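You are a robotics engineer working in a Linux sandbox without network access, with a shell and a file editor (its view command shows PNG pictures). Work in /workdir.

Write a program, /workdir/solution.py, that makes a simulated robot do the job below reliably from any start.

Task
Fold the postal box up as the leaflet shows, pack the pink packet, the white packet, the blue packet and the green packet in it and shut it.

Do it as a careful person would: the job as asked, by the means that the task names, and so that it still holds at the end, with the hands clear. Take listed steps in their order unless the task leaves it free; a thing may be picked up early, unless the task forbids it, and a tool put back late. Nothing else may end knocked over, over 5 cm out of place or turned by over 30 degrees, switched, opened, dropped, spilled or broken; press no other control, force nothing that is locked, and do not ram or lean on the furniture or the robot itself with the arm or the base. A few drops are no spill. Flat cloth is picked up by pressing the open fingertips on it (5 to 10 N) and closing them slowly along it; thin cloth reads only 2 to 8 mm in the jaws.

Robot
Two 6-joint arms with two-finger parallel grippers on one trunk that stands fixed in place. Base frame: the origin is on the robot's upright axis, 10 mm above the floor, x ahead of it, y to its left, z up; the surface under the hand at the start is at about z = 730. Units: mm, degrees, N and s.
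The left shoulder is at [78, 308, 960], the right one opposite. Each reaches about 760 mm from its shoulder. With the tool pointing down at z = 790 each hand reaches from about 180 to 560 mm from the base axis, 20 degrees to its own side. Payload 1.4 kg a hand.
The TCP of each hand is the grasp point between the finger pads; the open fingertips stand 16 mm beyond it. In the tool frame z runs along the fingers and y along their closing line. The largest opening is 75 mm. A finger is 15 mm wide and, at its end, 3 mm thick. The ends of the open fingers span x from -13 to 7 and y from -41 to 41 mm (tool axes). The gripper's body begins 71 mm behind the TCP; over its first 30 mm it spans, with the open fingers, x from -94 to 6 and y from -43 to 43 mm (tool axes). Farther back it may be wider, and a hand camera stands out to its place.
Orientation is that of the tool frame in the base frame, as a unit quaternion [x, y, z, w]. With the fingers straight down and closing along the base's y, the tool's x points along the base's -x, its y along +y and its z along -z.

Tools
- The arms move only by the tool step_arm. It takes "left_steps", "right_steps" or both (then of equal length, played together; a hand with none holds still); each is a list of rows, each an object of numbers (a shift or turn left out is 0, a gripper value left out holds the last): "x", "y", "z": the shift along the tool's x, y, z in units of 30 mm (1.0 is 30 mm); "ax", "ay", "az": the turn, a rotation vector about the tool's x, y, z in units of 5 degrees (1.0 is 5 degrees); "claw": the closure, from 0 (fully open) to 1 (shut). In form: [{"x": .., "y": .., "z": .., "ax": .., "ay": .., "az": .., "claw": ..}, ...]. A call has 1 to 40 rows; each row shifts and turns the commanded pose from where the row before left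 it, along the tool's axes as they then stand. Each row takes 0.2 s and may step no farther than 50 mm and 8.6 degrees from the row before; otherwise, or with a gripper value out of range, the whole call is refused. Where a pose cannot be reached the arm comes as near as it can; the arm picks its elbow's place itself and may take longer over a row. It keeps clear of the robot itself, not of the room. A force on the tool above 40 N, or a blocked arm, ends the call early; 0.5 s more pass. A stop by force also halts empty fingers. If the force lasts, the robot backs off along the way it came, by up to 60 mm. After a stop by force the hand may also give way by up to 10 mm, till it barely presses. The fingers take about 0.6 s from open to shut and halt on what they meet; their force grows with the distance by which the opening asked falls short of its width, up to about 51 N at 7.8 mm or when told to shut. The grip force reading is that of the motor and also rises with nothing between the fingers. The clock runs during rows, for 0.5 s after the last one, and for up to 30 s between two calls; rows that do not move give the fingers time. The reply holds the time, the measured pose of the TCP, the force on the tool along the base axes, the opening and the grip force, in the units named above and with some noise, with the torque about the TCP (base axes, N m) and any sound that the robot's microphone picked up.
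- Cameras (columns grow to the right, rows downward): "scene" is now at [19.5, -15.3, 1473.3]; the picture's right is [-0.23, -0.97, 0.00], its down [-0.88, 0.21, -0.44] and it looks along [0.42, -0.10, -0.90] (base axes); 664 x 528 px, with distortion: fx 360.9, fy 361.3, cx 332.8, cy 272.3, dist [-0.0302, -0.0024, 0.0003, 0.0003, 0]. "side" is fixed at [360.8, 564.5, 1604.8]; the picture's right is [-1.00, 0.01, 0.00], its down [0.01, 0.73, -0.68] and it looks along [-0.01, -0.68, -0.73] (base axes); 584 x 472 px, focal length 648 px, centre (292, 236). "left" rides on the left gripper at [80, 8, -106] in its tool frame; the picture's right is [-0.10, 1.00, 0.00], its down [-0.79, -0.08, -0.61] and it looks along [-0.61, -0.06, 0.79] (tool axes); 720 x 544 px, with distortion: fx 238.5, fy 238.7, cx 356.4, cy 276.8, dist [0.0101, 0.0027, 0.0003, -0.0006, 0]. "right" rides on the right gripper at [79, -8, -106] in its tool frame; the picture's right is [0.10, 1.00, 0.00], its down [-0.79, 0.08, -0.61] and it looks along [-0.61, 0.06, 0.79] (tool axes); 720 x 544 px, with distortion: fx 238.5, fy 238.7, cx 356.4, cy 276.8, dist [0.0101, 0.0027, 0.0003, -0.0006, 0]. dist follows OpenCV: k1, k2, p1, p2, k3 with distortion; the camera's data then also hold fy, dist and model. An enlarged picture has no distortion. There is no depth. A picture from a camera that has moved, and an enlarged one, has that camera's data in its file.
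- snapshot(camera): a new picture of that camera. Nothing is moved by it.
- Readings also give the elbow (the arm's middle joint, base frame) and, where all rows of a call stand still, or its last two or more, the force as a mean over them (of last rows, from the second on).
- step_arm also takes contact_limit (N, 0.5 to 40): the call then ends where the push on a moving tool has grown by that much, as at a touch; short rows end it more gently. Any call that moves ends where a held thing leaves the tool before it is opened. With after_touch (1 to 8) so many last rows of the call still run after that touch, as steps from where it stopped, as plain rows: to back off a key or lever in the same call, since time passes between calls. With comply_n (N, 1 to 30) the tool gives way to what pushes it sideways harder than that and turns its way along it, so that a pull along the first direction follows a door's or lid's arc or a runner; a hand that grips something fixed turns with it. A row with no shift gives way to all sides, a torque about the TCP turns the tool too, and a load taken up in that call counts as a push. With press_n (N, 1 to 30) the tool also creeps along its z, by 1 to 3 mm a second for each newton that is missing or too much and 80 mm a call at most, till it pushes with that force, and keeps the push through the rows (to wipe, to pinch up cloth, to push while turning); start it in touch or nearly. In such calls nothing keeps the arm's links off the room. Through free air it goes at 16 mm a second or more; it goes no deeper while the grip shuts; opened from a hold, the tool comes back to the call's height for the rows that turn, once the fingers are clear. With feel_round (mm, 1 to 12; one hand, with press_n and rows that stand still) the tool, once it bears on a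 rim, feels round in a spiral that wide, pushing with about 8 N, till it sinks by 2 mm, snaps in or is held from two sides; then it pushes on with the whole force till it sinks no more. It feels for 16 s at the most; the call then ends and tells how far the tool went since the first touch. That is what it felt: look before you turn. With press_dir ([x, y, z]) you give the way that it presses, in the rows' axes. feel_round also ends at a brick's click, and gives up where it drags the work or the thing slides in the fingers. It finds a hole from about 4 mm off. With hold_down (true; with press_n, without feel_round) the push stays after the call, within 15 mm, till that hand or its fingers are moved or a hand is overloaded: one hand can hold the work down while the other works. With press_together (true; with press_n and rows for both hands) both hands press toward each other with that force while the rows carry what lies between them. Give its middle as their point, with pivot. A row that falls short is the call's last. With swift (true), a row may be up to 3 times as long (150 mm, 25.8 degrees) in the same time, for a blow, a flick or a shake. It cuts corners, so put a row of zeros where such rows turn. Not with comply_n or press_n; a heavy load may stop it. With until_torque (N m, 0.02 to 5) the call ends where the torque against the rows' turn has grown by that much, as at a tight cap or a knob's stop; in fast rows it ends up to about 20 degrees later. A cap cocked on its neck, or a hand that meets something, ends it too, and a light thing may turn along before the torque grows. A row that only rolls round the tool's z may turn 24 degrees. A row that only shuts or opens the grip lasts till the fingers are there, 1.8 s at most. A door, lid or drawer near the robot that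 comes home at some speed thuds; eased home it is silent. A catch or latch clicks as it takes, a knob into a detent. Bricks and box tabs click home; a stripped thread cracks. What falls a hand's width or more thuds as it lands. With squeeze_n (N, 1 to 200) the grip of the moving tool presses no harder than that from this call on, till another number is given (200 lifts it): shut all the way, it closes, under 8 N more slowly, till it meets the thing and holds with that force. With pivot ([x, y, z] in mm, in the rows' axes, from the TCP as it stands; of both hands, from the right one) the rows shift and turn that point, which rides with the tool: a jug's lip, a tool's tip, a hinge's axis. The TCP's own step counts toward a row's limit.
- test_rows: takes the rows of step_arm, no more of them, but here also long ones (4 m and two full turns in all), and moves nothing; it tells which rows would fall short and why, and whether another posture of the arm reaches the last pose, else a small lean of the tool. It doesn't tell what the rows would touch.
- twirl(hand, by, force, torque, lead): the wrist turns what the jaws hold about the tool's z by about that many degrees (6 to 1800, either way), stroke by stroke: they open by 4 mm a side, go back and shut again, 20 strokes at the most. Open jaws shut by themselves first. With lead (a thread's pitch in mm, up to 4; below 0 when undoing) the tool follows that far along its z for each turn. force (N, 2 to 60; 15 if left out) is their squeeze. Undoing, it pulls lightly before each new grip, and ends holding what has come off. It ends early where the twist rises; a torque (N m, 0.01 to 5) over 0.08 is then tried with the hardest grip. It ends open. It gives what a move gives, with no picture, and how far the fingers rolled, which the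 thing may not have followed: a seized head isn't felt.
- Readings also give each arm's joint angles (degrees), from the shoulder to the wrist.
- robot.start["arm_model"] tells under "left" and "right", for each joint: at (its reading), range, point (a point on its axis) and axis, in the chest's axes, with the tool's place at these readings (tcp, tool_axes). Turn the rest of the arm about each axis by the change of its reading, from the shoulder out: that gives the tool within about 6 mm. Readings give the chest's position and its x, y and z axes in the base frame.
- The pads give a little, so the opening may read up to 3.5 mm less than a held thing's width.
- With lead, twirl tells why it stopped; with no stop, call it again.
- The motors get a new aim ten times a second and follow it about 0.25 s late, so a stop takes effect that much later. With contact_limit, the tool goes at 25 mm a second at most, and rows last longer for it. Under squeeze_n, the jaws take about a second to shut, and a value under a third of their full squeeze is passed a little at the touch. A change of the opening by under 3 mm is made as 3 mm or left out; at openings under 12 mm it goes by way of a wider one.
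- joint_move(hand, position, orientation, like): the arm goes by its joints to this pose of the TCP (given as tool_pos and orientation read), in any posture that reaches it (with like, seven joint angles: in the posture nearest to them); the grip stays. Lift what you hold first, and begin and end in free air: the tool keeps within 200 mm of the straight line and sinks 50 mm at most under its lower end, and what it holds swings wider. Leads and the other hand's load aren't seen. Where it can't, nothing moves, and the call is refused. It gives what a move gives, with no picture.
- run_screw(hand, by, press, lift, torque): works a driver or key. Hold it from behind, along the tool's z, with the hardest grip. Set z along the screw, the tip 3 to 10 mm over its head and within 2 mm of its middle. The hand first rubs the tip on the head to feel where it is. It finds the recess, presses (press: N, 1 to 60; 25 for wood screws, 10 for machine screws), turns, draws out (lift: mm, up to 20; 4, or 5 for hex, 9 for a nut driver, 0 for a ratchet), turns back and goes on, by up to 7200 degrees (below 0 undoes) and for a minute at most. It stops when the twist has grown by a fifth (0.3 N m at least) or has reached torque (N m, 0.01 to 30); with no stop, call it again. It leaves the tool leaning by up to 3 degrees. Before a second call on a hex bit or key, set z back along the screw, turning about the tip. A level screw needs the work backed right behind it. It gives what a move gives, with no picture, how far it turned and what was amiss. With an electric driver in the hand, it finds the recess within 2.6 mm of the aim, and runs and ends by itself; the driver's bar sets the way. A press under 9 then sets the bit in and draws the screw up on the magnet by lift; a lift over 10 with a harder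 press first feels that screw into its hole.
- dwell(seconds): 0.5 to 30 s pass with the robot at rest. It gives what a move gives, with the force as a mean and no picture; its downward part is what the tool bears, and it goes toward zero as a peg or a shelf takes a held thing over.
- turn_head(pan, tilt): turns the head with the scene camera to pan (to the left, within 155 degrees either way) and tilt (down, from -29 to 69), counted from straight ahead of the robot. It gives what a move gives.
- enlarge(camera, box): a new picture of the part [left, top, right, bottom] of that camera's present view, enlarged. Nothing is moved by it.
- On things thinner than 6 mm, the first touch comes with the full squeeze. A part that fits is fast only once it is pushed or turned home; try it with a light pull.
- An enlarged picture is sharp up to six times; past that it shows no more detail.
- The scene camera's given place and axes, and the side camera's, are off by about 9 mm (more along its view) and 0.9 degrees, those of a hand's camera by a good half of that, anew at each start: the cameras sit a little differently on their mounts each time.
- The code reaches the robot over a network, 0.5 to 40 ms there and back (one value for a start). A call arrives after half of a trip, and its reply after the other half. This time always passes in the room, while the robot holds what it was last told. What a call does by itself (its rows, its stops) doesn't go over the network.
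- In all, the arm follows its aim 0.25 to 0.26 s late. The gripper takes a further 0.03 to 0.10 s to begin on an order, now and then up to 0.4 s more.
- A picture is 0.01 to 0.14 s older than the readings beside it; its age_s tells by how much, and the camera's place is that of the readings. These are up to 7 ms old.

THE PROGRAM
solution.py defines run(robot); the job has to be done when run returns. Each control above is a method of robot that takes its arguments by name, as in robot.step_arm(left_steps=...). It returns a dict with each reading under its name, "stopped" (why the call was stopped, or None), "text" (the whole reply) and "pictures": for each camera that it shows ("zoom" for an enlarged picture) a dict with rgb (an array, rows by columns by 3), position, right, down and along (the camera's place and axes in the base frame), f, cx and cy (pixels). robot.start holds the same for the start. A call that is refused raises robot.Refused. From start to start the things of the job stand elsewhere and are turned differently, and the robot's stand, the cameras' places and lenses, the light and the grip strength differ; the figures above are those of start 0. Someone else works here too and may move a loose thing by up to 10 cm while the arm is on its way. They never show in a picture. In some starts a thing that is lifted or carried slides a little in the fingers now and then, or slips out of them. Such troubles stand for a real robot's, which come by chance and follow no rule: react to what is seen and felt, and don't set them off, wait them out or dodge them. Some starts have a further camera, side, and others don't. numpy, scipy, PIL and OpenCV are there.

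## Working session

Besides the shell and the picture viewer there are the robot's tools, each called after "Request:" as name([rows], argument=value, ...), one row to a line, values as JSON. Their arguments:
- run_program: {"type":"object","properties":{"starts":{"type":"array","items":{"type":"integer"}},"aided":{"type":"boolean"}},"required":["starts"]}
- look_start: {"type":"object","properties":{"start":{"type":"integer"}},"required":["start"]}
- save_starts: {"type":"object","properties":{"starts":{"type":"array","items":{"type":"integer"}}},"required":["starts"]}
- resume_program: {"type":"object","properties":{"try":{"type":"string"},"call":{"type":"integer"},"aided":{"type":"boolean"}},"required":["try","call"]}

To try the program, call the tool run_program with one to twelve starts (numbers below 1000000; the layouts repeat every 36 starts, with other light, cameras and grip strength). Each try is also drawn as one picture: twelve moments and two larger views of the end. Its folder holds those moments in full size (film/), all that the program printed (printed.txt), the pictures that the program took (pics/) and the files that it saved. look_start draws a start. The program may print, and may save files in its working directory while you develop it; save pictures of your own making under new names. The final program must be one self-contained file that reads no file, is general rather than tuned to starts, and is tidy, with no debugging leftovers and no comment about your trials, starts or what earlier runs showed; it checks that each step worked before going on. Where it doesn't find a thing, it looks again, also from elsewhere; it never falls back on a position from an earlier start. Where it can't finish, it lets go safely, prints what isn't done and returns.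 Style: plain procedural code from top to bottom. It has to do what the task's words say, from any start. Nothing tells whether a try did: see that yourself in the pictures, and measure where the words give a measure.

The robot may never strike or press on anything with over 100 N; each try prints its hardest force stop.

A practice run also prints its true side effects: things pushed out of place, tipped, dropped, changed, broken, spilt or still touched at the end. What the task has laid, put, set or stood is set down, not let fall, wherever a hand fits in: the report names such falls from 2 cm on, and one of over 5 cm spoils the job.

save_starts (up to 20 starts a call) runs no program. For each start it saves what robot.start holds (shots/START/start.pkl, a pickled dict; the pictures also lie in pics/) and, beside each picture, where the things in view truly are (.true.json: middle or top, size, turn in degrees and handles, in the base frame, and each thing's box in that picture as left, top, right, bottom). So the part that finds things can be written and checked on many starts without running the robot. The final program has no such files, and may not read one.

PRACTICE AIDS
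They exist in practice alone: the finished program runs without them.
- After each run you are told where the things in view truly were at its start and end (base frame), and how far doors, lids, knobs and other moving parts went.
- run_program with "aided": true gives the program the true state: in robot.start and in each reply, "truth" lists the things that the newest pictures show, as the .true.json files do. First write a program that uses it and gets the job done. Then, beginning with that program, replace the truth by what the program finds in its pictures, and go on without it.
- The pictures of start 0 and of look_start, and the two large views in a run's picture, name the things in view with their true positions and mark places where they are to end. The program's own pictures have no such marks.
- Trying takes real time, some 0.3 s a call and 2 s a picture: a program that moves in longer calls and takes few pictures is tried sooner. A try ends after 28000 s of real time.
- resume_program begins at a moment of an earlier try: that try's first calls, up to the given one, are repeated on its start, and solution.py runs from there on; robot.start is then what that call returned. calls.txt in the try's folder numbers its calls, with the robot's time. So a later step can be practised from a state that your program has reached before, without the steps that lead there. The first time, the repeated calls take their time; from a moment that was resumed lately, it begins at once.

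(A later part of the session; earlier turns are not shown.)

```bash
cd /workdir && ls && ls src dev && wc src/*.py && cat src/h_fold.py
```

```text
dev
pics
runs
shots
solution.py
src
start0
dev:
a.png
b.png
base0.py
build.py
c.png
cal25.pkl
cal25b.pkl
do
dry.py
dryall
e_.py
ed.py
exp.py
fakesurvey.py
h_fold_hook.py
harness.py
hinges.py
kin0.py
looks.py
m0.png
m1.png
m2.png
mont.py
o
ortho.py
ov.py
ov2.py
q_.py
rect.py
s
src_063
src_088
src_090
src_094
src_098
src_108
steps.py
summ.py
sv_0.pkl
sv_1.pkl
sv_10.pkl
sv_11.pkl
sv_12.pkl
sv_13.pkl
sv_14.pkl
sv_15.pkl
sv_16.pkl
sv_17.pkl
sv_18.pkl
sv_19.pkl
sv_2.pkl
sv_20.pkl
sv_21.pkl
sv_22.pkl
sv_23.pkl
sv_24.pkl
sv_25.pkl
sv_26.pkl
sv_27.pkl
sv_28.pkl
sv_29.pkl
sv_3.pkl
sv_30.pkl
sv_31.pkl
sv_32.pkl
sv_33.pkl
sv_34.pkl
sv_35.pkl
sv_4.pkl
sv_5.pkl
sv_6.pkl
sv_7.pkl
sv_8.pkl
sv_9.pkl
t.py
t1.py
t2.py
t3.py
t_find.py
t_folds.py
t_hold.py
t_map.py
t_pk.py
tr.py
vis0.py
whole.py
x.py
y.py

src:
a_geometry.py
b_box.py
c_camera.py
d_move.py
e_room.py
f_start.py
h_fold.py
i_pack.py
j_arrange.py
k_job.py
   183    952   6417 src/a_geometry.py
   104    697   5256 src/b_box.py
   197   1561  11592 src/c_camera.py
   129    727   5695 src/d_move.py
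   272   1681  13459 src/e_room.py
   232   1460  12494 src/f_start.py
   514   3810  27950 src/h_fold.py
   147   1034   7946 src/i_pack.py
   180   1196   9256 src/j_arrange.py
   203   1101   9078 src/k_job.py
  2161  14219 109143 total
# ---------------------------------------------------------------- folding

def pointing(heading, lean=0.0):
    """Fingers down, camera toward heading, leaning by lean within the fingers' own plane (positive:
    the camera rises). The lower corner of the fingertips lies at the origin."""
    return turn(2, heading) @ turn(1, -lean) @ turn(0, 180) @ shift(np.interp(lean, (-4, 4), (-6, 4)), 0, 0)


def floor_holds(places, press=16.0, folds=None):
    """Ways to hold the box down with the shut fingertips on flat card. The push itself closes the last gap, so as not to drag it."""
    holds = []
    for hand, (x, y), heading, lean, roll in product(SIDE, places, range(0, 360, 30), (-40, -20, 0, 20), (-35, -18, 0, 18, 35)):
        tip = shift(x, y, CARD + 6) @ turn(2, heading) @ turn(0, roll) @ pointing(0, lean)
        holds.append(make_move(hand, [shift(0, 0, 59) @ tip, shift(0, 0, 8) @ tip, tip, tip], 0,
                               ("table", "floor", "back", "lid"), np.hypot(lean + 10, roll) * press / 60,
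                               [(0, 0, 0)] * 3 + [(0, 0, -press - 2)], folds=folds))
    return holds


def stop_holds(end, folds):
    """Ways to set the shut fingertips against the front (end = 1) or back (-1) wall, from outside."""
    holds = []
    for hand, y, lie in product(SIDE, (0, -25, 25), LIES):
        if end * lie[0, 2] < -0.4:
            edges = carry(lie, FINGER_EDGES)
            off = -(end * edges[edges[:, 2] < 14, 0]).min()
            tip = shift(end * (93.1 + off), y, 36) @ lie
            holds.append(make_move(hand, [shift(45 * end, 0, 45) @ tip, shift(12 * end, 0, 0) @ tip, tip, tip], 0, LID,
                                   off + abs(y) / 4, [(0, 0, 0)] * 3 + [(-0.4 * end, 0, 0)], folds=folds, lead=0.0))
    return holds


def take_hold(hold):
    if hold:
        begin_move(hold)
        for i, step in ((1, 12), (2, 2.5), (3, 4)):
            if not go_through(hold, i, i, step):
                break


def leave_hold(hold):
    if hold:
        slide(hold["hand"], tip_pose(hold["hand"]))
        slide(hold["hand"], S["box"] @ hold["tips"][0], 10)


def wall_grips(name, angle, places=(0, -45, 45), leans=(-35, -20, -5, 10), out=22):
    """Fingertip pose and cost of each way to hold a panel from above at that angle."""
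    return [(crease_frame(name, {name: angle}) @ shift(along, out, 3.4 * (name == "front")) @ turn(0, -90)
             @ pointing(heading, lean), abs(lean + 5) / 4 + abs(along) / 15)
            for along, heading, lean in product(places, (0, 180), leans)]


def tow_moves(names, way):
    """Take a standing wall, which brings it upright, and lead the box through the poses of way (counted from where it is)."""
    boxes = np.array([EYE, EYE, *way, way[-1]])
    lifts = shift(np.outer([55, *[0] * (len(boxes) - 2), 55], (0, 0, 1)))
    return [make_move(hand, lifts @ boxes @ grip, np.interp(S["folds"][name], (58, 85), (75, 36)), FRONT + tuple(names), cost,
                      boxes=boxes, name=name)
            for hand in SIDE for name in names for grip, cost in wall_grips(name, 91)]


def tow(move):
    hand, last = move["hand"], len(move["tips"]) - 1
    park(OTHER[hand])
    begin_move(move)
    if go_through(move, 1, 1, 8):
        set_jaws(hand, 0, squeeze_n=25)
        go_through(move, 2, last - 1, 5, jaws=0)
    set_jaws(hand, 36, squeeze_n=200)
    slide(hand, shift(0, 0, 55) @ tip_pose(hand))
    shift_box(S["box"] @ move["boxes"][-1])
    S["folds"][move["name"]] = min(S["folds"][move["name"]] + 12, max(S["folds"][move["name"]], 80))


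def panel_length(name):
    """How far a panel stands out from its crease, without tabs."""
    return carry(inv(CREASES[name]), np.insert(PANELS[name][3], 2, 0, 1))[:, 1].max() - 2.9 * (name == "inner")


def span_moves(name, inside, rows, press):
    """Moves in which one fingertip bears on the flat card, inside mm from a crease, and the other finger works
    the panel from outside. A row: roll of the hand about that fingertip, opening, and the panel's angle."""
    rolls, widths, angles = np.array([rows[0]] * 3 + rows + [rows[-1]], float).T
    crease = crease_frame(name, {name: 0})
    aside = max(inside + panel_length(name) * np.cos(np.radians(angles[0])) - 63, 0)
    lifts = shift([(0, aside, 60), (0, aside, 10), *[(0, 0, 0)] * len(rows), (0, aside, 5), (0, aside, 55)])
    spans = lifts @ turn(0, rolls) @ shift(np.outer(widths / 2, (0, 1, 0)))
    forces = [(0, 0, 0)] * 3 + [(0, 0, -press)] * (len(rows) - 1) + [(0, 0, 0)] * 2
    moves = []
    for hand, along, heading, lean in product(SIDE, (0, -25, 25), (0, 180), (-30, -18, -8, -1, 16, 30)):
        bearing, lie = crease @ shift(along, -inside, CARD / 2), pointing(heading, lean)
        moves.append(make_move(hand, bearing @ spans @ lie, widths, ("table", PANELS[name][0], name, "front"),
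                               abs(lean) / 4 + abs(along) / 15, forces, finger=0.8 * np.cos(np.radians(heading)),
                               folds={name: angles}, bearing=bearing, lie=lie, rolls=rolls))
    return moves


def lift_moves(name, dip=-2.0, roll=44):
    """Close the jaws on the edge of a panel that lies low, the outer finger dipping to it, and roll the hand inward."""
    start, length = S["folds"][name], panel_length(name)
    across = length * np.cos(np.radians(start))
    inside = 61 - across if start > 10 else 4 if name == "inner" else 12
    span = inside + across
    rows = [(dip, 75, start), (dip, span, start), (roll / 2, span - 5, start + 0.8 * roll), (roll, across, start + 12 + roll),
            (0, span + 8, start + 20)]
    return span_moves(name, inside, rows, 26 if start < 12 else 20)


def nip_moves(name, end, most_roll=36):
    """Nip a standing panel down toward the card that it hangs on."""
    start, length = S["folds"][name], panel_length(name)
    inside, out = min(length + 9, 72 - length * np.cos(np.radians(start))), 0.62 * length
    angles = np.linspace(start, min(end, np.interp(inside - length, (-12, 0, 6), (120, 150, 180))), 10)
    edge, tip = ((r - 1.5j) * np.exp(1j * np.radians(angles)) + inside - 1.5j for r in (length, out))
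    rolls = np.radians(np.clip(np.degrees(np.angle(tip)), -2, np.clip(0.8 * (angles - 55), -2, most_roll)))
    widths = np.maximum((tip * np.exp(-1j * rolls)).real, (edge * np.exp(-1j * rolls)).real)
    rows = list(zip(np.degrees(rolls), widths, angles))
    rest = max(start, 0.6 * (angles[-1] - 13))
    return span_moves(name, inside, [(rows[0][0], 75, start)] + rows + [(0.7 * most_roll, 40, rest + 30), (15, 72, rest)], 17)


def land(move):
    """Set the fingertips down on their place and press. Where they come down amiss, do it again."""
    hand, goal = move["hand"], S["box"] @ move["tips"][2]
    begin_move(move)
    move.update(offset=np.zeros(3), stage=(move["rolls"][0], 75, 0, 0.8))
    for _ in range(4):
        slide(hand, shift(move["offset"]) @ S["box"] @ move["tips"][1], 12)
        slide(hand, shift(move["offset"] + [(0, 0, 7), (0, 0, -4)]) @ goal, 2.5)
        miss = (tip_pose(hand) - goal)[:3, 3] * (1, 1, 0)
        log("land", S["box"][:3, :3].T @ (tip_pose(hand) - goal)[:3, 3])
        if norm(miss) < 4:
            break
        move["offset"] -= 0.7 * miss
    forces = np.outer((0.1, 0.25, 0.45, 0.7, 1), S["box"][:3, :3] @ move["forces"][3])
    return follow(hand, [tip_joints(hand, shift(move["offset"]) @ goal)] * 5, forces,
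                  (0, move.get("finger", 0) * move["widths"][3] / 2, 0))


def span_to(move, stages, rows=3, **options):
    """Roll the hand about its bearing fingertip, and shift it to suit the opening.
    A stage: roll, opening, inward push, and how far the load lies toward that fingertip (1) or the other (-1)."""
    hand, bearing = move["hand"], shift(move["offset"]) @ S["box"] @ move["bearing"]
    stages = np.vstack([move["stage"], stages])
    move["stage"] = stages[-1]
    roll, width, inward, share = np.vstack([np.linspace(a, b, rows + 1)[1:] for a, b in zip(stages, stages[1:])]).T
    halves = np.outer(width, (0, 0.5, 0))
    path = tip_joints(hand, bearing @ turn(0, roll) @ shift(halves) @ move["lie"])
    forces = move["forces"][3] - np.outer(inward, bearing[:3, 1])
    ok = np.isfinite(path).all() and follow(hand, path, forces, halves * np.c_[share] * np.sign(move["finger"]), **options)
    spantrace(move, roll[-1], width[-1])
    return ok


def leave_span(move):
    """Let the panel spring back while the fingertip still bears on the card, then rise."""
    hand = move["hand"]
    span_to(move, (move["rolls"][-1], move["widths"][-1], 0, 1), 8, jaws=(S["width"][hand], move["widths"][-1]), squeeze_n=200)
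    follow(hand, np.linspace(aimed_joints(hand), S["q"][hand], 4)[1:])
    slide(hand, S["box"] @ move["tips"][-2:], 8)


def lift(move):
    """Only a light grip keeps the edge on the fingertip. The jaws are not told to shut,
    or the inner finger would slide on across the crease."""
    hand, dip, span, across = move["hand"], move["rolls"][0], move["widths"][4], move["widths"][6]
    log("lift", hand, move["score"])
    park(*SIDE)
    if land(move):
        span_to(move, (dip, span, 1, 0.75), 5, jaws=(75, span - 5), squeeze_n=6 if move["seat"] else 14)
        if move["seat"]:
            span_to(move, (-3, S["width"][hand], 1, -0.8), jaws=across)
        span_to(move, (dip, S["width"][hand], 2.5, 0.7), jaws=across, squeeze_n=14)
        for roll in (1, 6, *np.linspace(15, move["rolls"].max(), 4)):
            stage = roll, S["width"][hand], 2.5, min(1 + roll / 60, 1.2)
            if S["width"][hand] < across - 7 or not span_to(move, stage, 4, jaws=across - min(roll / 2.5, 9)):
                break
    leave_span(move)


def nip(move):
    hand = move["hand"]
    log("nip", hand, move["score"])
    park(*SIDE)
    if land(move):
        for roll, width in zip(move["rolls"][4:-3], move["widths"][4:-3]):
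            if not span_to(move, (roll, width, 3, np.interp(width, (25, 40), (0, 0.8))), jaws=(S["width"][hand], width - 1), squeeze_n=20):
                break
        if move["linger"]:
            take_readings(S["robot"].dwell(seconds=move["linger"]))
    leave_span(move)


def list_finger_edges():
    """Points along the four long edges of the shut fingers."""
    depth = np.r_[0:30:1.5, 30:71:4]
    half = np.interp(depth, (0, 28, 70), (2, 6, 24))
    back = np.interp(depth, (0, 48, 60, 68), (-5, -48, -65, -92))
    return np.vstack([np.c_[x + 0 * depth, y, -depth] for x in (7, back) for y in (half, -half)])


FINGER_EDGES = list_finger_edges()
LIES = np.array([turn(2, toward) @ turn(1, tilt) @ turn(2, spin - toward) @ turn(0, 180)
                 for tilt, every in ((0, 360), (18, 60), (35, 30), (50, 30), (65, 30))
                 for toward in range(0, 360, every) for spin in range(0, 360, 30)])


def crease_moment(name, degrees):
    """Rough moment (N mm) with which a crease resists being bent on to that angle."""
    length = np.ptp(carry(inv(CREASES[name]), np.c_[PANELS[name][3], np.zeros(len(PANELS[name][3]))])[:, 0])
    rest = S["folds"][name]
    return 1.14 * length * np.clip((degrees - rest) / (19 + 0.52 * rest), 0, 1)


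def push_moves(name, folds, pushes, spots, shares=(0,), touch=()):
    """Push on a panel's outer face with the shut fingertips while the folds go through the given angles.
    A spot is counted along and out from the crease; the hand turns by a share of what the panel turns."""
    frames = crease_frame(name, folds)
    count = len(frames)
    corners = carry(inv(CREASES[name]), np.c_[PANELS[name][3], np.zeros(len(PANELS[name][3]))])
    low, high = corners.min(0), corners.max(0)
    forces = np.vstack([np.zeros((2, 3)), np.reshape(pushes, (-1, 1)) * frames[:, :3, 2], np.zeros((2, 3))])
    padded = {key: np.r_[angles[0], angles[0], angles, angles[-1], angles[-1]] for key, angles in folds.items()}
    moves = []
    for share, (along, out) in product(shares, spots):
        spins = [motion(np.r_[0, 0, 0, share * unmotion(frame @ inv(frames[count // 2]))[3:]]) for frame in frames]
        lies = np.array(spins) @ LIES[:, None]
        lies = lies[lies[:, :, 2, 2].max(1) < 0]
        x, y, z = np.moveaxis(np.swapaxes(frames[:, :3, :3], 1, 2) @ lies[..., :3, :3] @ FINGER_EDGES.T, -2, 0)
        out = np.reshape(out, (-1, 1))
        over = (x + along > low[0]) & (x + along < high[0]) & (y + out > low[1]) & (y + out < high[1])
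        off = np.where(over, z, 0).max(-1)
        tips = shift((frames @ (along, 0, -CARD / 2, 1))[:, :3] + out * frames[:, :3, 1] - off[..., None] * frames[:, :3, 2]) @ lies
        backward = unit(-frames[0, :3, 2] * (1, 1, frames[0, 2, 2] < 0) - 0.5 * tips[:, 0, :3, 2] * (1, 1, 0))
        before = shift((12 + 14 * max(frames[0, 2, 2], 0)) * backward) @ tips[:, 0]
        after = shift(-15 * frames[-1, :3, 2]) @ tips[:, -1] @ shift(0, 0, -10)
        tips = np.concatenate([np.stack([shift(0, 0, 25) @ before @ shift(0, 0, -25), before], 1), tips,
                               np.stack([after, shift(0, 0, 30) @ after @ shift(0, 0, -25)], 1)], 1)
        sunk = np.maximum(1.5 - (tips[..., 2, :3] @ FINGER_EDGES.T).min(-1) - tips[..., 2, 3], 0)
        tips[..., 2, 3] += sunk
        across = norm(np.cross(tips[..., :3, 2], forces), axis=-1).max(1)
        costs = 1.5 * off.max(1) + 2 * across + 3 * sunk.max(1) + abs(along - spots[0][0]) / 15
        moves += [make_move(hand, tip, 0, ("table", name, *touch), cost, forces, folds=padded)
                  for tip, cost, worst in zip(tips, costs, off.max(1)) if worst < 18 for hand in SIDE]
    return moves


def bear_through(move, first, last, jaws=None, sinking=None):
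    """Play poses one at a time, adding to the aims what the joints were held back by.
    With sinking, the hand keeps whatever height its push has brought it to, and stops once it is that low."""
    hand, hold = move["hand"], move.get("hold")
    braced, misses = np.zeros(3), [0]
    jaws = np.broadcast_to(move["widths"] if jaws is None else jaws, len(move["tips"]))
    aims = None if S["unsure"] else S["aim"]
    for i in list(range(first, last + 1)) + [last]:
        brace = -0.6 * move["forces"][i] * (1, 1, 0)
        if hold:
            place = S["want"][hold["hand"]]
            yielded = "lead" in hold and norm((tip_pose(hold["hand"]) - tip_pose(hold["hand"], place))[:3, 3]) > 2.5
            if yielded:
                hold["lead"] = np.clip(hold["lead"] + 0.8 * (place - S["q"][hold["hand"]]), -MOST_LEAD, MOST_LEAD)
            if yielded or aims is not S["aim"] or norm(brace - braced) > 0.6 + 0.05 * norm(hold["forces"][-1]):
                braced, aims = brace, S["aim"]
                follow(hold["hand"], [place], S["box"][:3, :3] @ (hold["forces"][-1] + brace), lead=hold.get("lead", 0.0))
        goal = S["box"] @ move["tips"][i]
        if sinking:
            goal[2, 3] = tip_pose(hand)[2, 3]
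            if goal[2, 3] < sinking:
                return True
        if not follow(hand, [tip_joints(hand, goal)], S["box"][:3, :3] @ move["forces"][i], lead=move.get("lead", 0.0), jaws=jaws[i]):
            return bool(sinking and tip_pose(hand)[2, 3] < sinking)
        if sinking:
            goal[2, 3] = tip_pose(hand)[2, 3]
        move["lead"] = np.clip(move.get("lead", 0.0) + 0.8 * (tip_joints(hand, goal) - S["q"][hand]), -MOST_LEAD, MOST_LEAD)
        trace(move, i)
        misses.append(norm((tip_pose(hand) - goal)[:3, 3]))
        if min(misses[-2:]) > 13 and not sinking:
            return False
    return not sinking


def push(move):
    log("push", move["hand"], move["score"])
    take_hold(move["hold"])
    begin_move(move)
    last = len(move["tips"]) - 3
    done = go_through(move, 1, 1, 10) and bear_through(move, 2, last)
    go_through(move, last + 1, last + 2, 6)
    leave_hold(move["hold"])
    return done


FRONT = ("table", "front", "top", "inner", "left front ear", "right front ear")


def on_inner_wall(front, top, inner, out):
    return carry(crease_frame("inner", {"front": front, "top": top, "inner": inner}), (0, out, -CARD / 2))[[0, 2]]


def raise_moves():
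    """Get under the inner wall's edge and push until the front wall stands against the ears."""
    front, top, inner = (S["folds"][name] for name in ("front", "top", "inner"))
    folds = {"front": np.r_[front, np.linspace(front + 7, 95, 9)], "top": top + np.r_[0, 5, [10] * 8], "inner": inner + np.r_[0, 8, [16] * 8]}
    outs = np.interp(sum(folds.values()), (15, 45, 90), (44, 36, 28))
    return push_moves("inner", folds, np.r_[0, 2, [3.2] * 8], [(0, outs), (-20, outs), (20, outs)], (0, 0.2), FRONT)


def crease_moves():
    """Grip the inner wall and the strip on top as one, and bend the front wall away under them.
    The crease between strip and front wall would otherwise stay straight, and the tabs hang too high."""
    front, slant = S["folds"]["front"], sum(S["folds"][name] for name in ("front", "top", "inner"))
    fronts, slants = np.r_[front, np.linspace(front, 8, 6), 62, 62], np.r_[slant, np.linspace(slant, 124, 6), 124, 124]
    folds = {"front": fronts, "top": slants - fronts, "inner": 0 * fronts}
    carried = crease_frame("top", folds) @ inv(crease_frame("top", {"top": slant - front}))
    forces = ((0, 0, -4) - 6 * crease_frame("front", folds)[:, :3, 2]) * np.c_[[0, 0, 0.8, 1, 0.8, 0.6, 0.6, 0, 0]]
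    backs = shift(np.outer([-65, *[0] * 7, -65], (0, 0, 1)))
    return [make_move(hand, carried @ grip @ backs, 44, FRONT, cost, forces, folds=folds, squeeze=34)
            for hand, (grip, cost) in product(SIDE, wall_grips("top", slant - front, (0, -20, 20), (-25, -12, 0, 12), 0))]


def front_moves(rows):
    """Moves with a finger on either side of the front wall, which end in the poses for clamping it and leaving.
    A row: x and z of the inner fingertip, outward tilt of the hand, opening, push along x and z, and the three folds."""
    ending = [(*place, 0, 0, 90, 90, 90) for place in ((80.5, 14, 0, 15), (51, 20, 0, 75), (51, 115, 0, 75))]
    x, z, tilt, width, fx, fz, front, top, inner = np.array(rows + ending, float).T
    spans = shift(np.c_[x, 0 * x, z]) @ turn(1, tilt) @ shift(np.outer(width, (0.5, 0, 0)))
    return [make_move(hand, shift(0, along, 0) @ spans @ pointing(heading, lean), width, FRONT + ("floor",), abs(lean) / 3 + abs(along) / 8,
                      np.c_[fx, 0 * x, fz], folds={"front": front, "top": top, "inner": inner})
            for hand, along, heading, lean in product(SIDE, (0, -22, 22, -45, 45), (90, -90), (-25, -12, 0, 12))]


def roll_moves():
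    """The outer finger stands the front wall up, and the inner one rolls the inner wall over the ears and down behind them.
    Ears that were dragged into the box hold it up; then it is drawn outward to free them, and pressed again."""
    now = np.array([S["folds"][name] for name in ("front", "top", "inner")])
    over = [(80, 47, 20, 45, 3, 0), (82, 50, 21, 38, 2, 0), (83, 56, 25, 26, 0, 3)]
    pressed = [(84, 62, 34, 12, -2, 8), (86, 62, 42, 3, -2, 12), (88, 60, 48, 0, -1, 15), (90, 58, 54, 0, 0, 17), (90, 58, 58, 0, 0, 19)]
    rocked = [(80, 78, 33, 0, -8, 14), (74, 82, 30, 0, -8, 12), (72, 82, 30, 0, -5, 9), (72, 80, 28, 0, 0, 4), (78, 80, 32, 0, 2, 7),
              (84, 80, 36, 0, 2, 9), (88, 80, 42, 0, 1, 12), (91, 75, 46, 0, 1, 16), (91, 70, 52, 0, 1, 20)]
    closed = [(90, 86, 66, 0, 1, 3), (90, 86, 78, 0, 1, 1), (90, 86, 86, 0, 1, 0)]
    rows = []
    for front, top, inner, tilt, inward, down in over + pressed + rocked + closed:
        x, z = on_inner_wall(front, top, inner, 37)
        tip = (x - 91.6 + 1j * (z - 1.5)) * np.exp(-1j * np.radians(front)) + 1.5j
        slope = np.radians(front + tilt)
        width = tip.imag / np.sin(slope) if front + tilt > 90 else ((48 - tip) * np.exp(1j * slope)).real
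        rows.append((x, z, tilt, width, -inward, -down, front, top, inner))
    start, end = on_inner_wall(*now, 36) + (12, 0), np.array(rows[0][:2])
    before = [(*start + (end - start) * (share, np.sin(share * np.pi / 2)) + (up / 2, up), *rows[0][2:4], -3 * share, 0,
               now[0] + share * (80 - now[0]), *now[1:]) for share, up in ((0, 40), (0, 0), (0.35, 0), (0.7, 0))]
    return front_moves(before + rows)


def rail_holds():
    """Ways to press on the doubled wall's top, with the shut fingertips across it."""
    tips = [(shift(86.5, y, 53) @ turn(0, roll) @ pointing(heading), abs(y) / 20 + abs(roll) / 3 + 8 * abs(np.sin(np.radians(heading))))
            for y, heading, roll in product(range(-84, 85, 21), (0, 180, 35, 145, -35, -145), (0, -15, 15, -30, 30))]
    return [make_move(hand, shift(np.outer((40, 8, 0, 0), (0, 0, 1))) @ tip, 0, FRONT, cost, [(0, 0, 0)] * 3 + [(0, 0, -16)])
            for hand, (tip, cost) in product(SIDE, tips)]


def seat_tabs(move):
    """The jaws keep the doubled wall together while the other hand comes over and presses on its top."""
    hand, other = move["hand"], OTHER[move["hand"]]
    go_through(move["hold"], 3, 3)
    set_jaws(hand, 20)
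    slide(hand, S["box"] @ move["tips"][-3], 4, jaws=15)
    set_jaws(hand, 0, squeeze_n=S.get("sq", 14))
    rep("clamp",hand)
    S["folds"].update(LOCKED)
    if press := choose(of_hand(other, rail_holds()), beside=robot_balls(hand, move["path"][-3:], 75)):
        log("rail", press["score"], press["tips"][2][1, 3])
        slide(hand, tip_pose(hand))
        leave_hold(move["hold"])
        move["hold"] = press
        take_hold(press)
        rep("rail",hand)
        for force in (20, 24, 28, 32):
            if S["clicks"] >= 2 or not follow(other, [S["want"][other]], (0, 0, -force)):
                break
            rep(force,hand)
        log("seat", force, S["width"][hand], here(other), S["robot"].folds.get("top"))
    else: log("NORAIL")


def roll_front(move):
    """The hand leaves wide open, or the inner wall could wedge on its finger."""
    hand, last = move["hand"], len(move["tips"]) - 4
    log("roll", hand, move["score"], move["tips"][-1][1, 3])
    take_hold(move["hold"])
    begin_move(move)
    down = go_through(move, 1, 1, 10)
    if down and last > 1:
        S["clicks"] = 0
        if down := bear_through(move, 2, 6) and bear_through(move, 7, last - 3, sinking=31):
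            bear_through({**move, "lead": 0.0}, last - 2, last)
    if down and S["clicks"] < 2:
        S["move"] = move; checkpoint(S["robot"].n); del S["move"]
        seat_tabs(move)
    slide(hand, tip_pose(hand))
    go_through(move["hold"], 3, 3)
    set_jaws(hand, 75)
    slide(hand, S["box"] @ move["tips"][-1 - down:], 8)
    leave_hold(move["hold"])


def hoist_moves(end):
    """Grip the standing flap and swing the lid with the back wall off the table, keeping both taut."""
    back, lid, flap = (S["folds"][name] for name in ("back", "lid", "flap"))
    backs = np.r_[back, np.linspace(back, end, 6), [0.35 * end] * 2]
    lids = np.maximum(lid, (0, 0, 5, 8, 10, 10, 10, 0, 0))
    moves = []
    for share in (0.6, 0.4, 0.25):
        flaps = np.r_[(flap - (1 - share) * (backs - back + lids - lid))[:-2], [flap + 4] * 2]
        folds = {"back": backs, "lid": lids, "flap": flaps}
        carried = crease_frame("flap", folds) @ inv(crease_frame("flap"))
        pulls = turn(1, backs + lids)[:, :3, :3] @ (-3.5, 0, 1.8) * np.c_[[0, 0, 0.6, 1, 1, 1, 1, 0, 0]]
        for hand, (grip, cost) in product(SIDE, wall_grips("flap", flap, (0, -30, 30), (-20, -5, 10, 25), 20)):
            tips = carried @ grip
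            tips[[0, -1]] = tips[[0, -1]] @ shift(0, 0, -45)
            moves.append(make_move(hand, tips, 36, ("flap",), cost + 40 * (0.6 - share), pulls, folds=folds, squeeze=20))
    return moves


def lead_panel(move):
    """Grip a panel, lead it through the move's poses, and ease it back before letting go."""
    hand = move["hand"]
    log("lead", hand, move["score"])
    park(*SIDE)
    take_hold(move["hold"])
    begin_move(move)
    if go_through(move, 1, 1, 6) and bear_through(move, 1, 1):
        set_jaws(hand, 0, squeeze_n=move["squeeze"])
        bear_through(move, 2, 6, jaws=0)
        go_through(move, 7, 7, 8, jaws=0)
    set_jaws(hand, move["widths"][-1])
    go_through(move, 8, 8, 8)
    leave_hold(move["hold"])


LID = ("table", "lid", "flap", "back", "front", "top", "inner")


def back_moves():
    """Push the lid from behind until the back wall stands upright."""
    back, lid = S["folds"]["back"], S["folds"]["lid"]
    folds = {"back": np.r_[np.linspace(back, 90, 8), 90], "lid": np.r_[lid, [8] * 7, 15]}
    return push_moves("lid", folds, np.r_[0, [1.5] * 8], [(0, 155), (-40, 155), (40, 155)], (0, 0.3), ("flap",))


def swing_moves():
    """Push the lid up from behind and on until it hangs over the box."""
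    back, lid = S["folds"]["back"], S["folds"]["lid"]
    folds = {"back": np.r_[np.linspace(back, 90, 7), [90] * 7], "lid": np.maximum(lid, np.r_[0, [12] * 6, np.linspace(20, 62, 7)])}
    outs = np.interp(folds["back"] + folds["lid"], (75, 125), (155, 90))
    return push_moves("lid", folds, np.r_[0, 240 / outs[1:]], [(0, outs), (-25, outs), (25, outs)], (0, 0.2), ("flap",))


def tuck_moves():
    """One fingertip of the open hand holds the lid down while the other bends the flap in behind the front wall.
    A step: the lid's angle, that other fingertip's place along and under the lid, and the push on the lid."""
    steps = [(50, 205, 24, 0), (61, 205, 24, 0), (68, 205, 24, 1.6), (68, 188, 24, 1.6), (68, 180, 24, 1.6), (68, 173, 24, 1.6),
             (69, 167, 24, 1.6), (73, 167, 24, 2), (77, 167, 23, 2), (80.5, 168, 21, 2), (82, 178, 17, 3), (84, 190, 6, 4),
             (86, 200, -3, 4), (88.5, 210, -6, 4), (89, 210, -6, 4), (89, 210, -6, 0), (60, 210, -6, 0)]
    lid, along, under, down = np.array(steps).T
    flap = np.maximum(np.degrees(np.arctan2(under, along - 174.4)), S["folds"]["flap"])
    frames = crease_frame("lid", {"back": 90, "lid": lid})
    slope = np.arcsin((under + CARD / 2) / 74)
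    middles = (frames @ np.c_[0 * lid, along - 37 * np.cos(slope), under - 37 * np.sin(slope), 1 + 0 * lid][..., None])[:, :3, 0]
    spans = shift(middles) @ turn(1, np.degrees(slope) - 90 + np.r_[68, 68, lid[2:-1], 90])
    forces = frames[:, :3, 2] * down[:, None] - frames[:, :3, 1] * (crease_moment("flap", flap) / 27 * (lid < 81))[:, None]
    return [make_move(hand, shift(0, side, 0) @ spans @ pointing(heading, lean), 75, LID, abs(lean) / 3 + abs(side) / 5, forces,
                      folds={"back": 90 + 0 * lid, "lid": np.r_[62, 62, lid[2:-1], 90], "flap": flap})
            for hand, side, heading, lean in product(SIDE, (0, -25, 25), (90, -90), (-25, -12, 0, 12, 25))]


def of_hand(hand, moves):
    return [move for move in moves if move["hand"] == hand]


def plan_shutting(swings, tucks):
    """The swing for one hand, and with it the tuck for the other, each with the spare hand as a backstop."""
    folds, plans = dict(S["folds"]), []
    for hand in SIDE:
        S["folds"].update(back=90, lid=62)
        tuck = choose(of_hand(OTHER[hand], tucks[0]), tucks[1])
        S["folds"].update(folds)
        swing = tuck and choose(of_hand(hand, swings[0]), swings[1], tuck["balls"][:3])
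        if swing:
            plans.append({**swing, "tuck": tuck, "score": min(swing["score"], tuck["score"])})
    return max(plans, key=lambda plan: plan["score"], default=None)


def shut(swing):
    tuck, stop = swing["tuck"], swing["tuck"]["hold"]
    log("shut", swing["hand"], swing["score"])
    take_hold(swing["hold"])
    begin_move(swing)
    swung = go_through(swing, 1, 1, 10) and bear_through(swing, 2, 15)
    leave_hold(swing["hold"])
    if swung:
        S["folds"].update(back=90, lid=62)
        begin_move(tuck)
        bear_through({**tuck, "hold": None}, 1, 2)
    go_through(swing, 16, 17, 8)
    if swung:
        take_hold(stop)
        if bear_through(tuck, 3, 9):
            slide(stop["hand"], tip_pose(stop["hand"]))
            bear_through({**tuck, "hold": None}, 10, 14)
        go_through(tuck, 15, 16, 5)
        S["folds"].update(lid=90, flap=88)
        leave_hold(stop)
```

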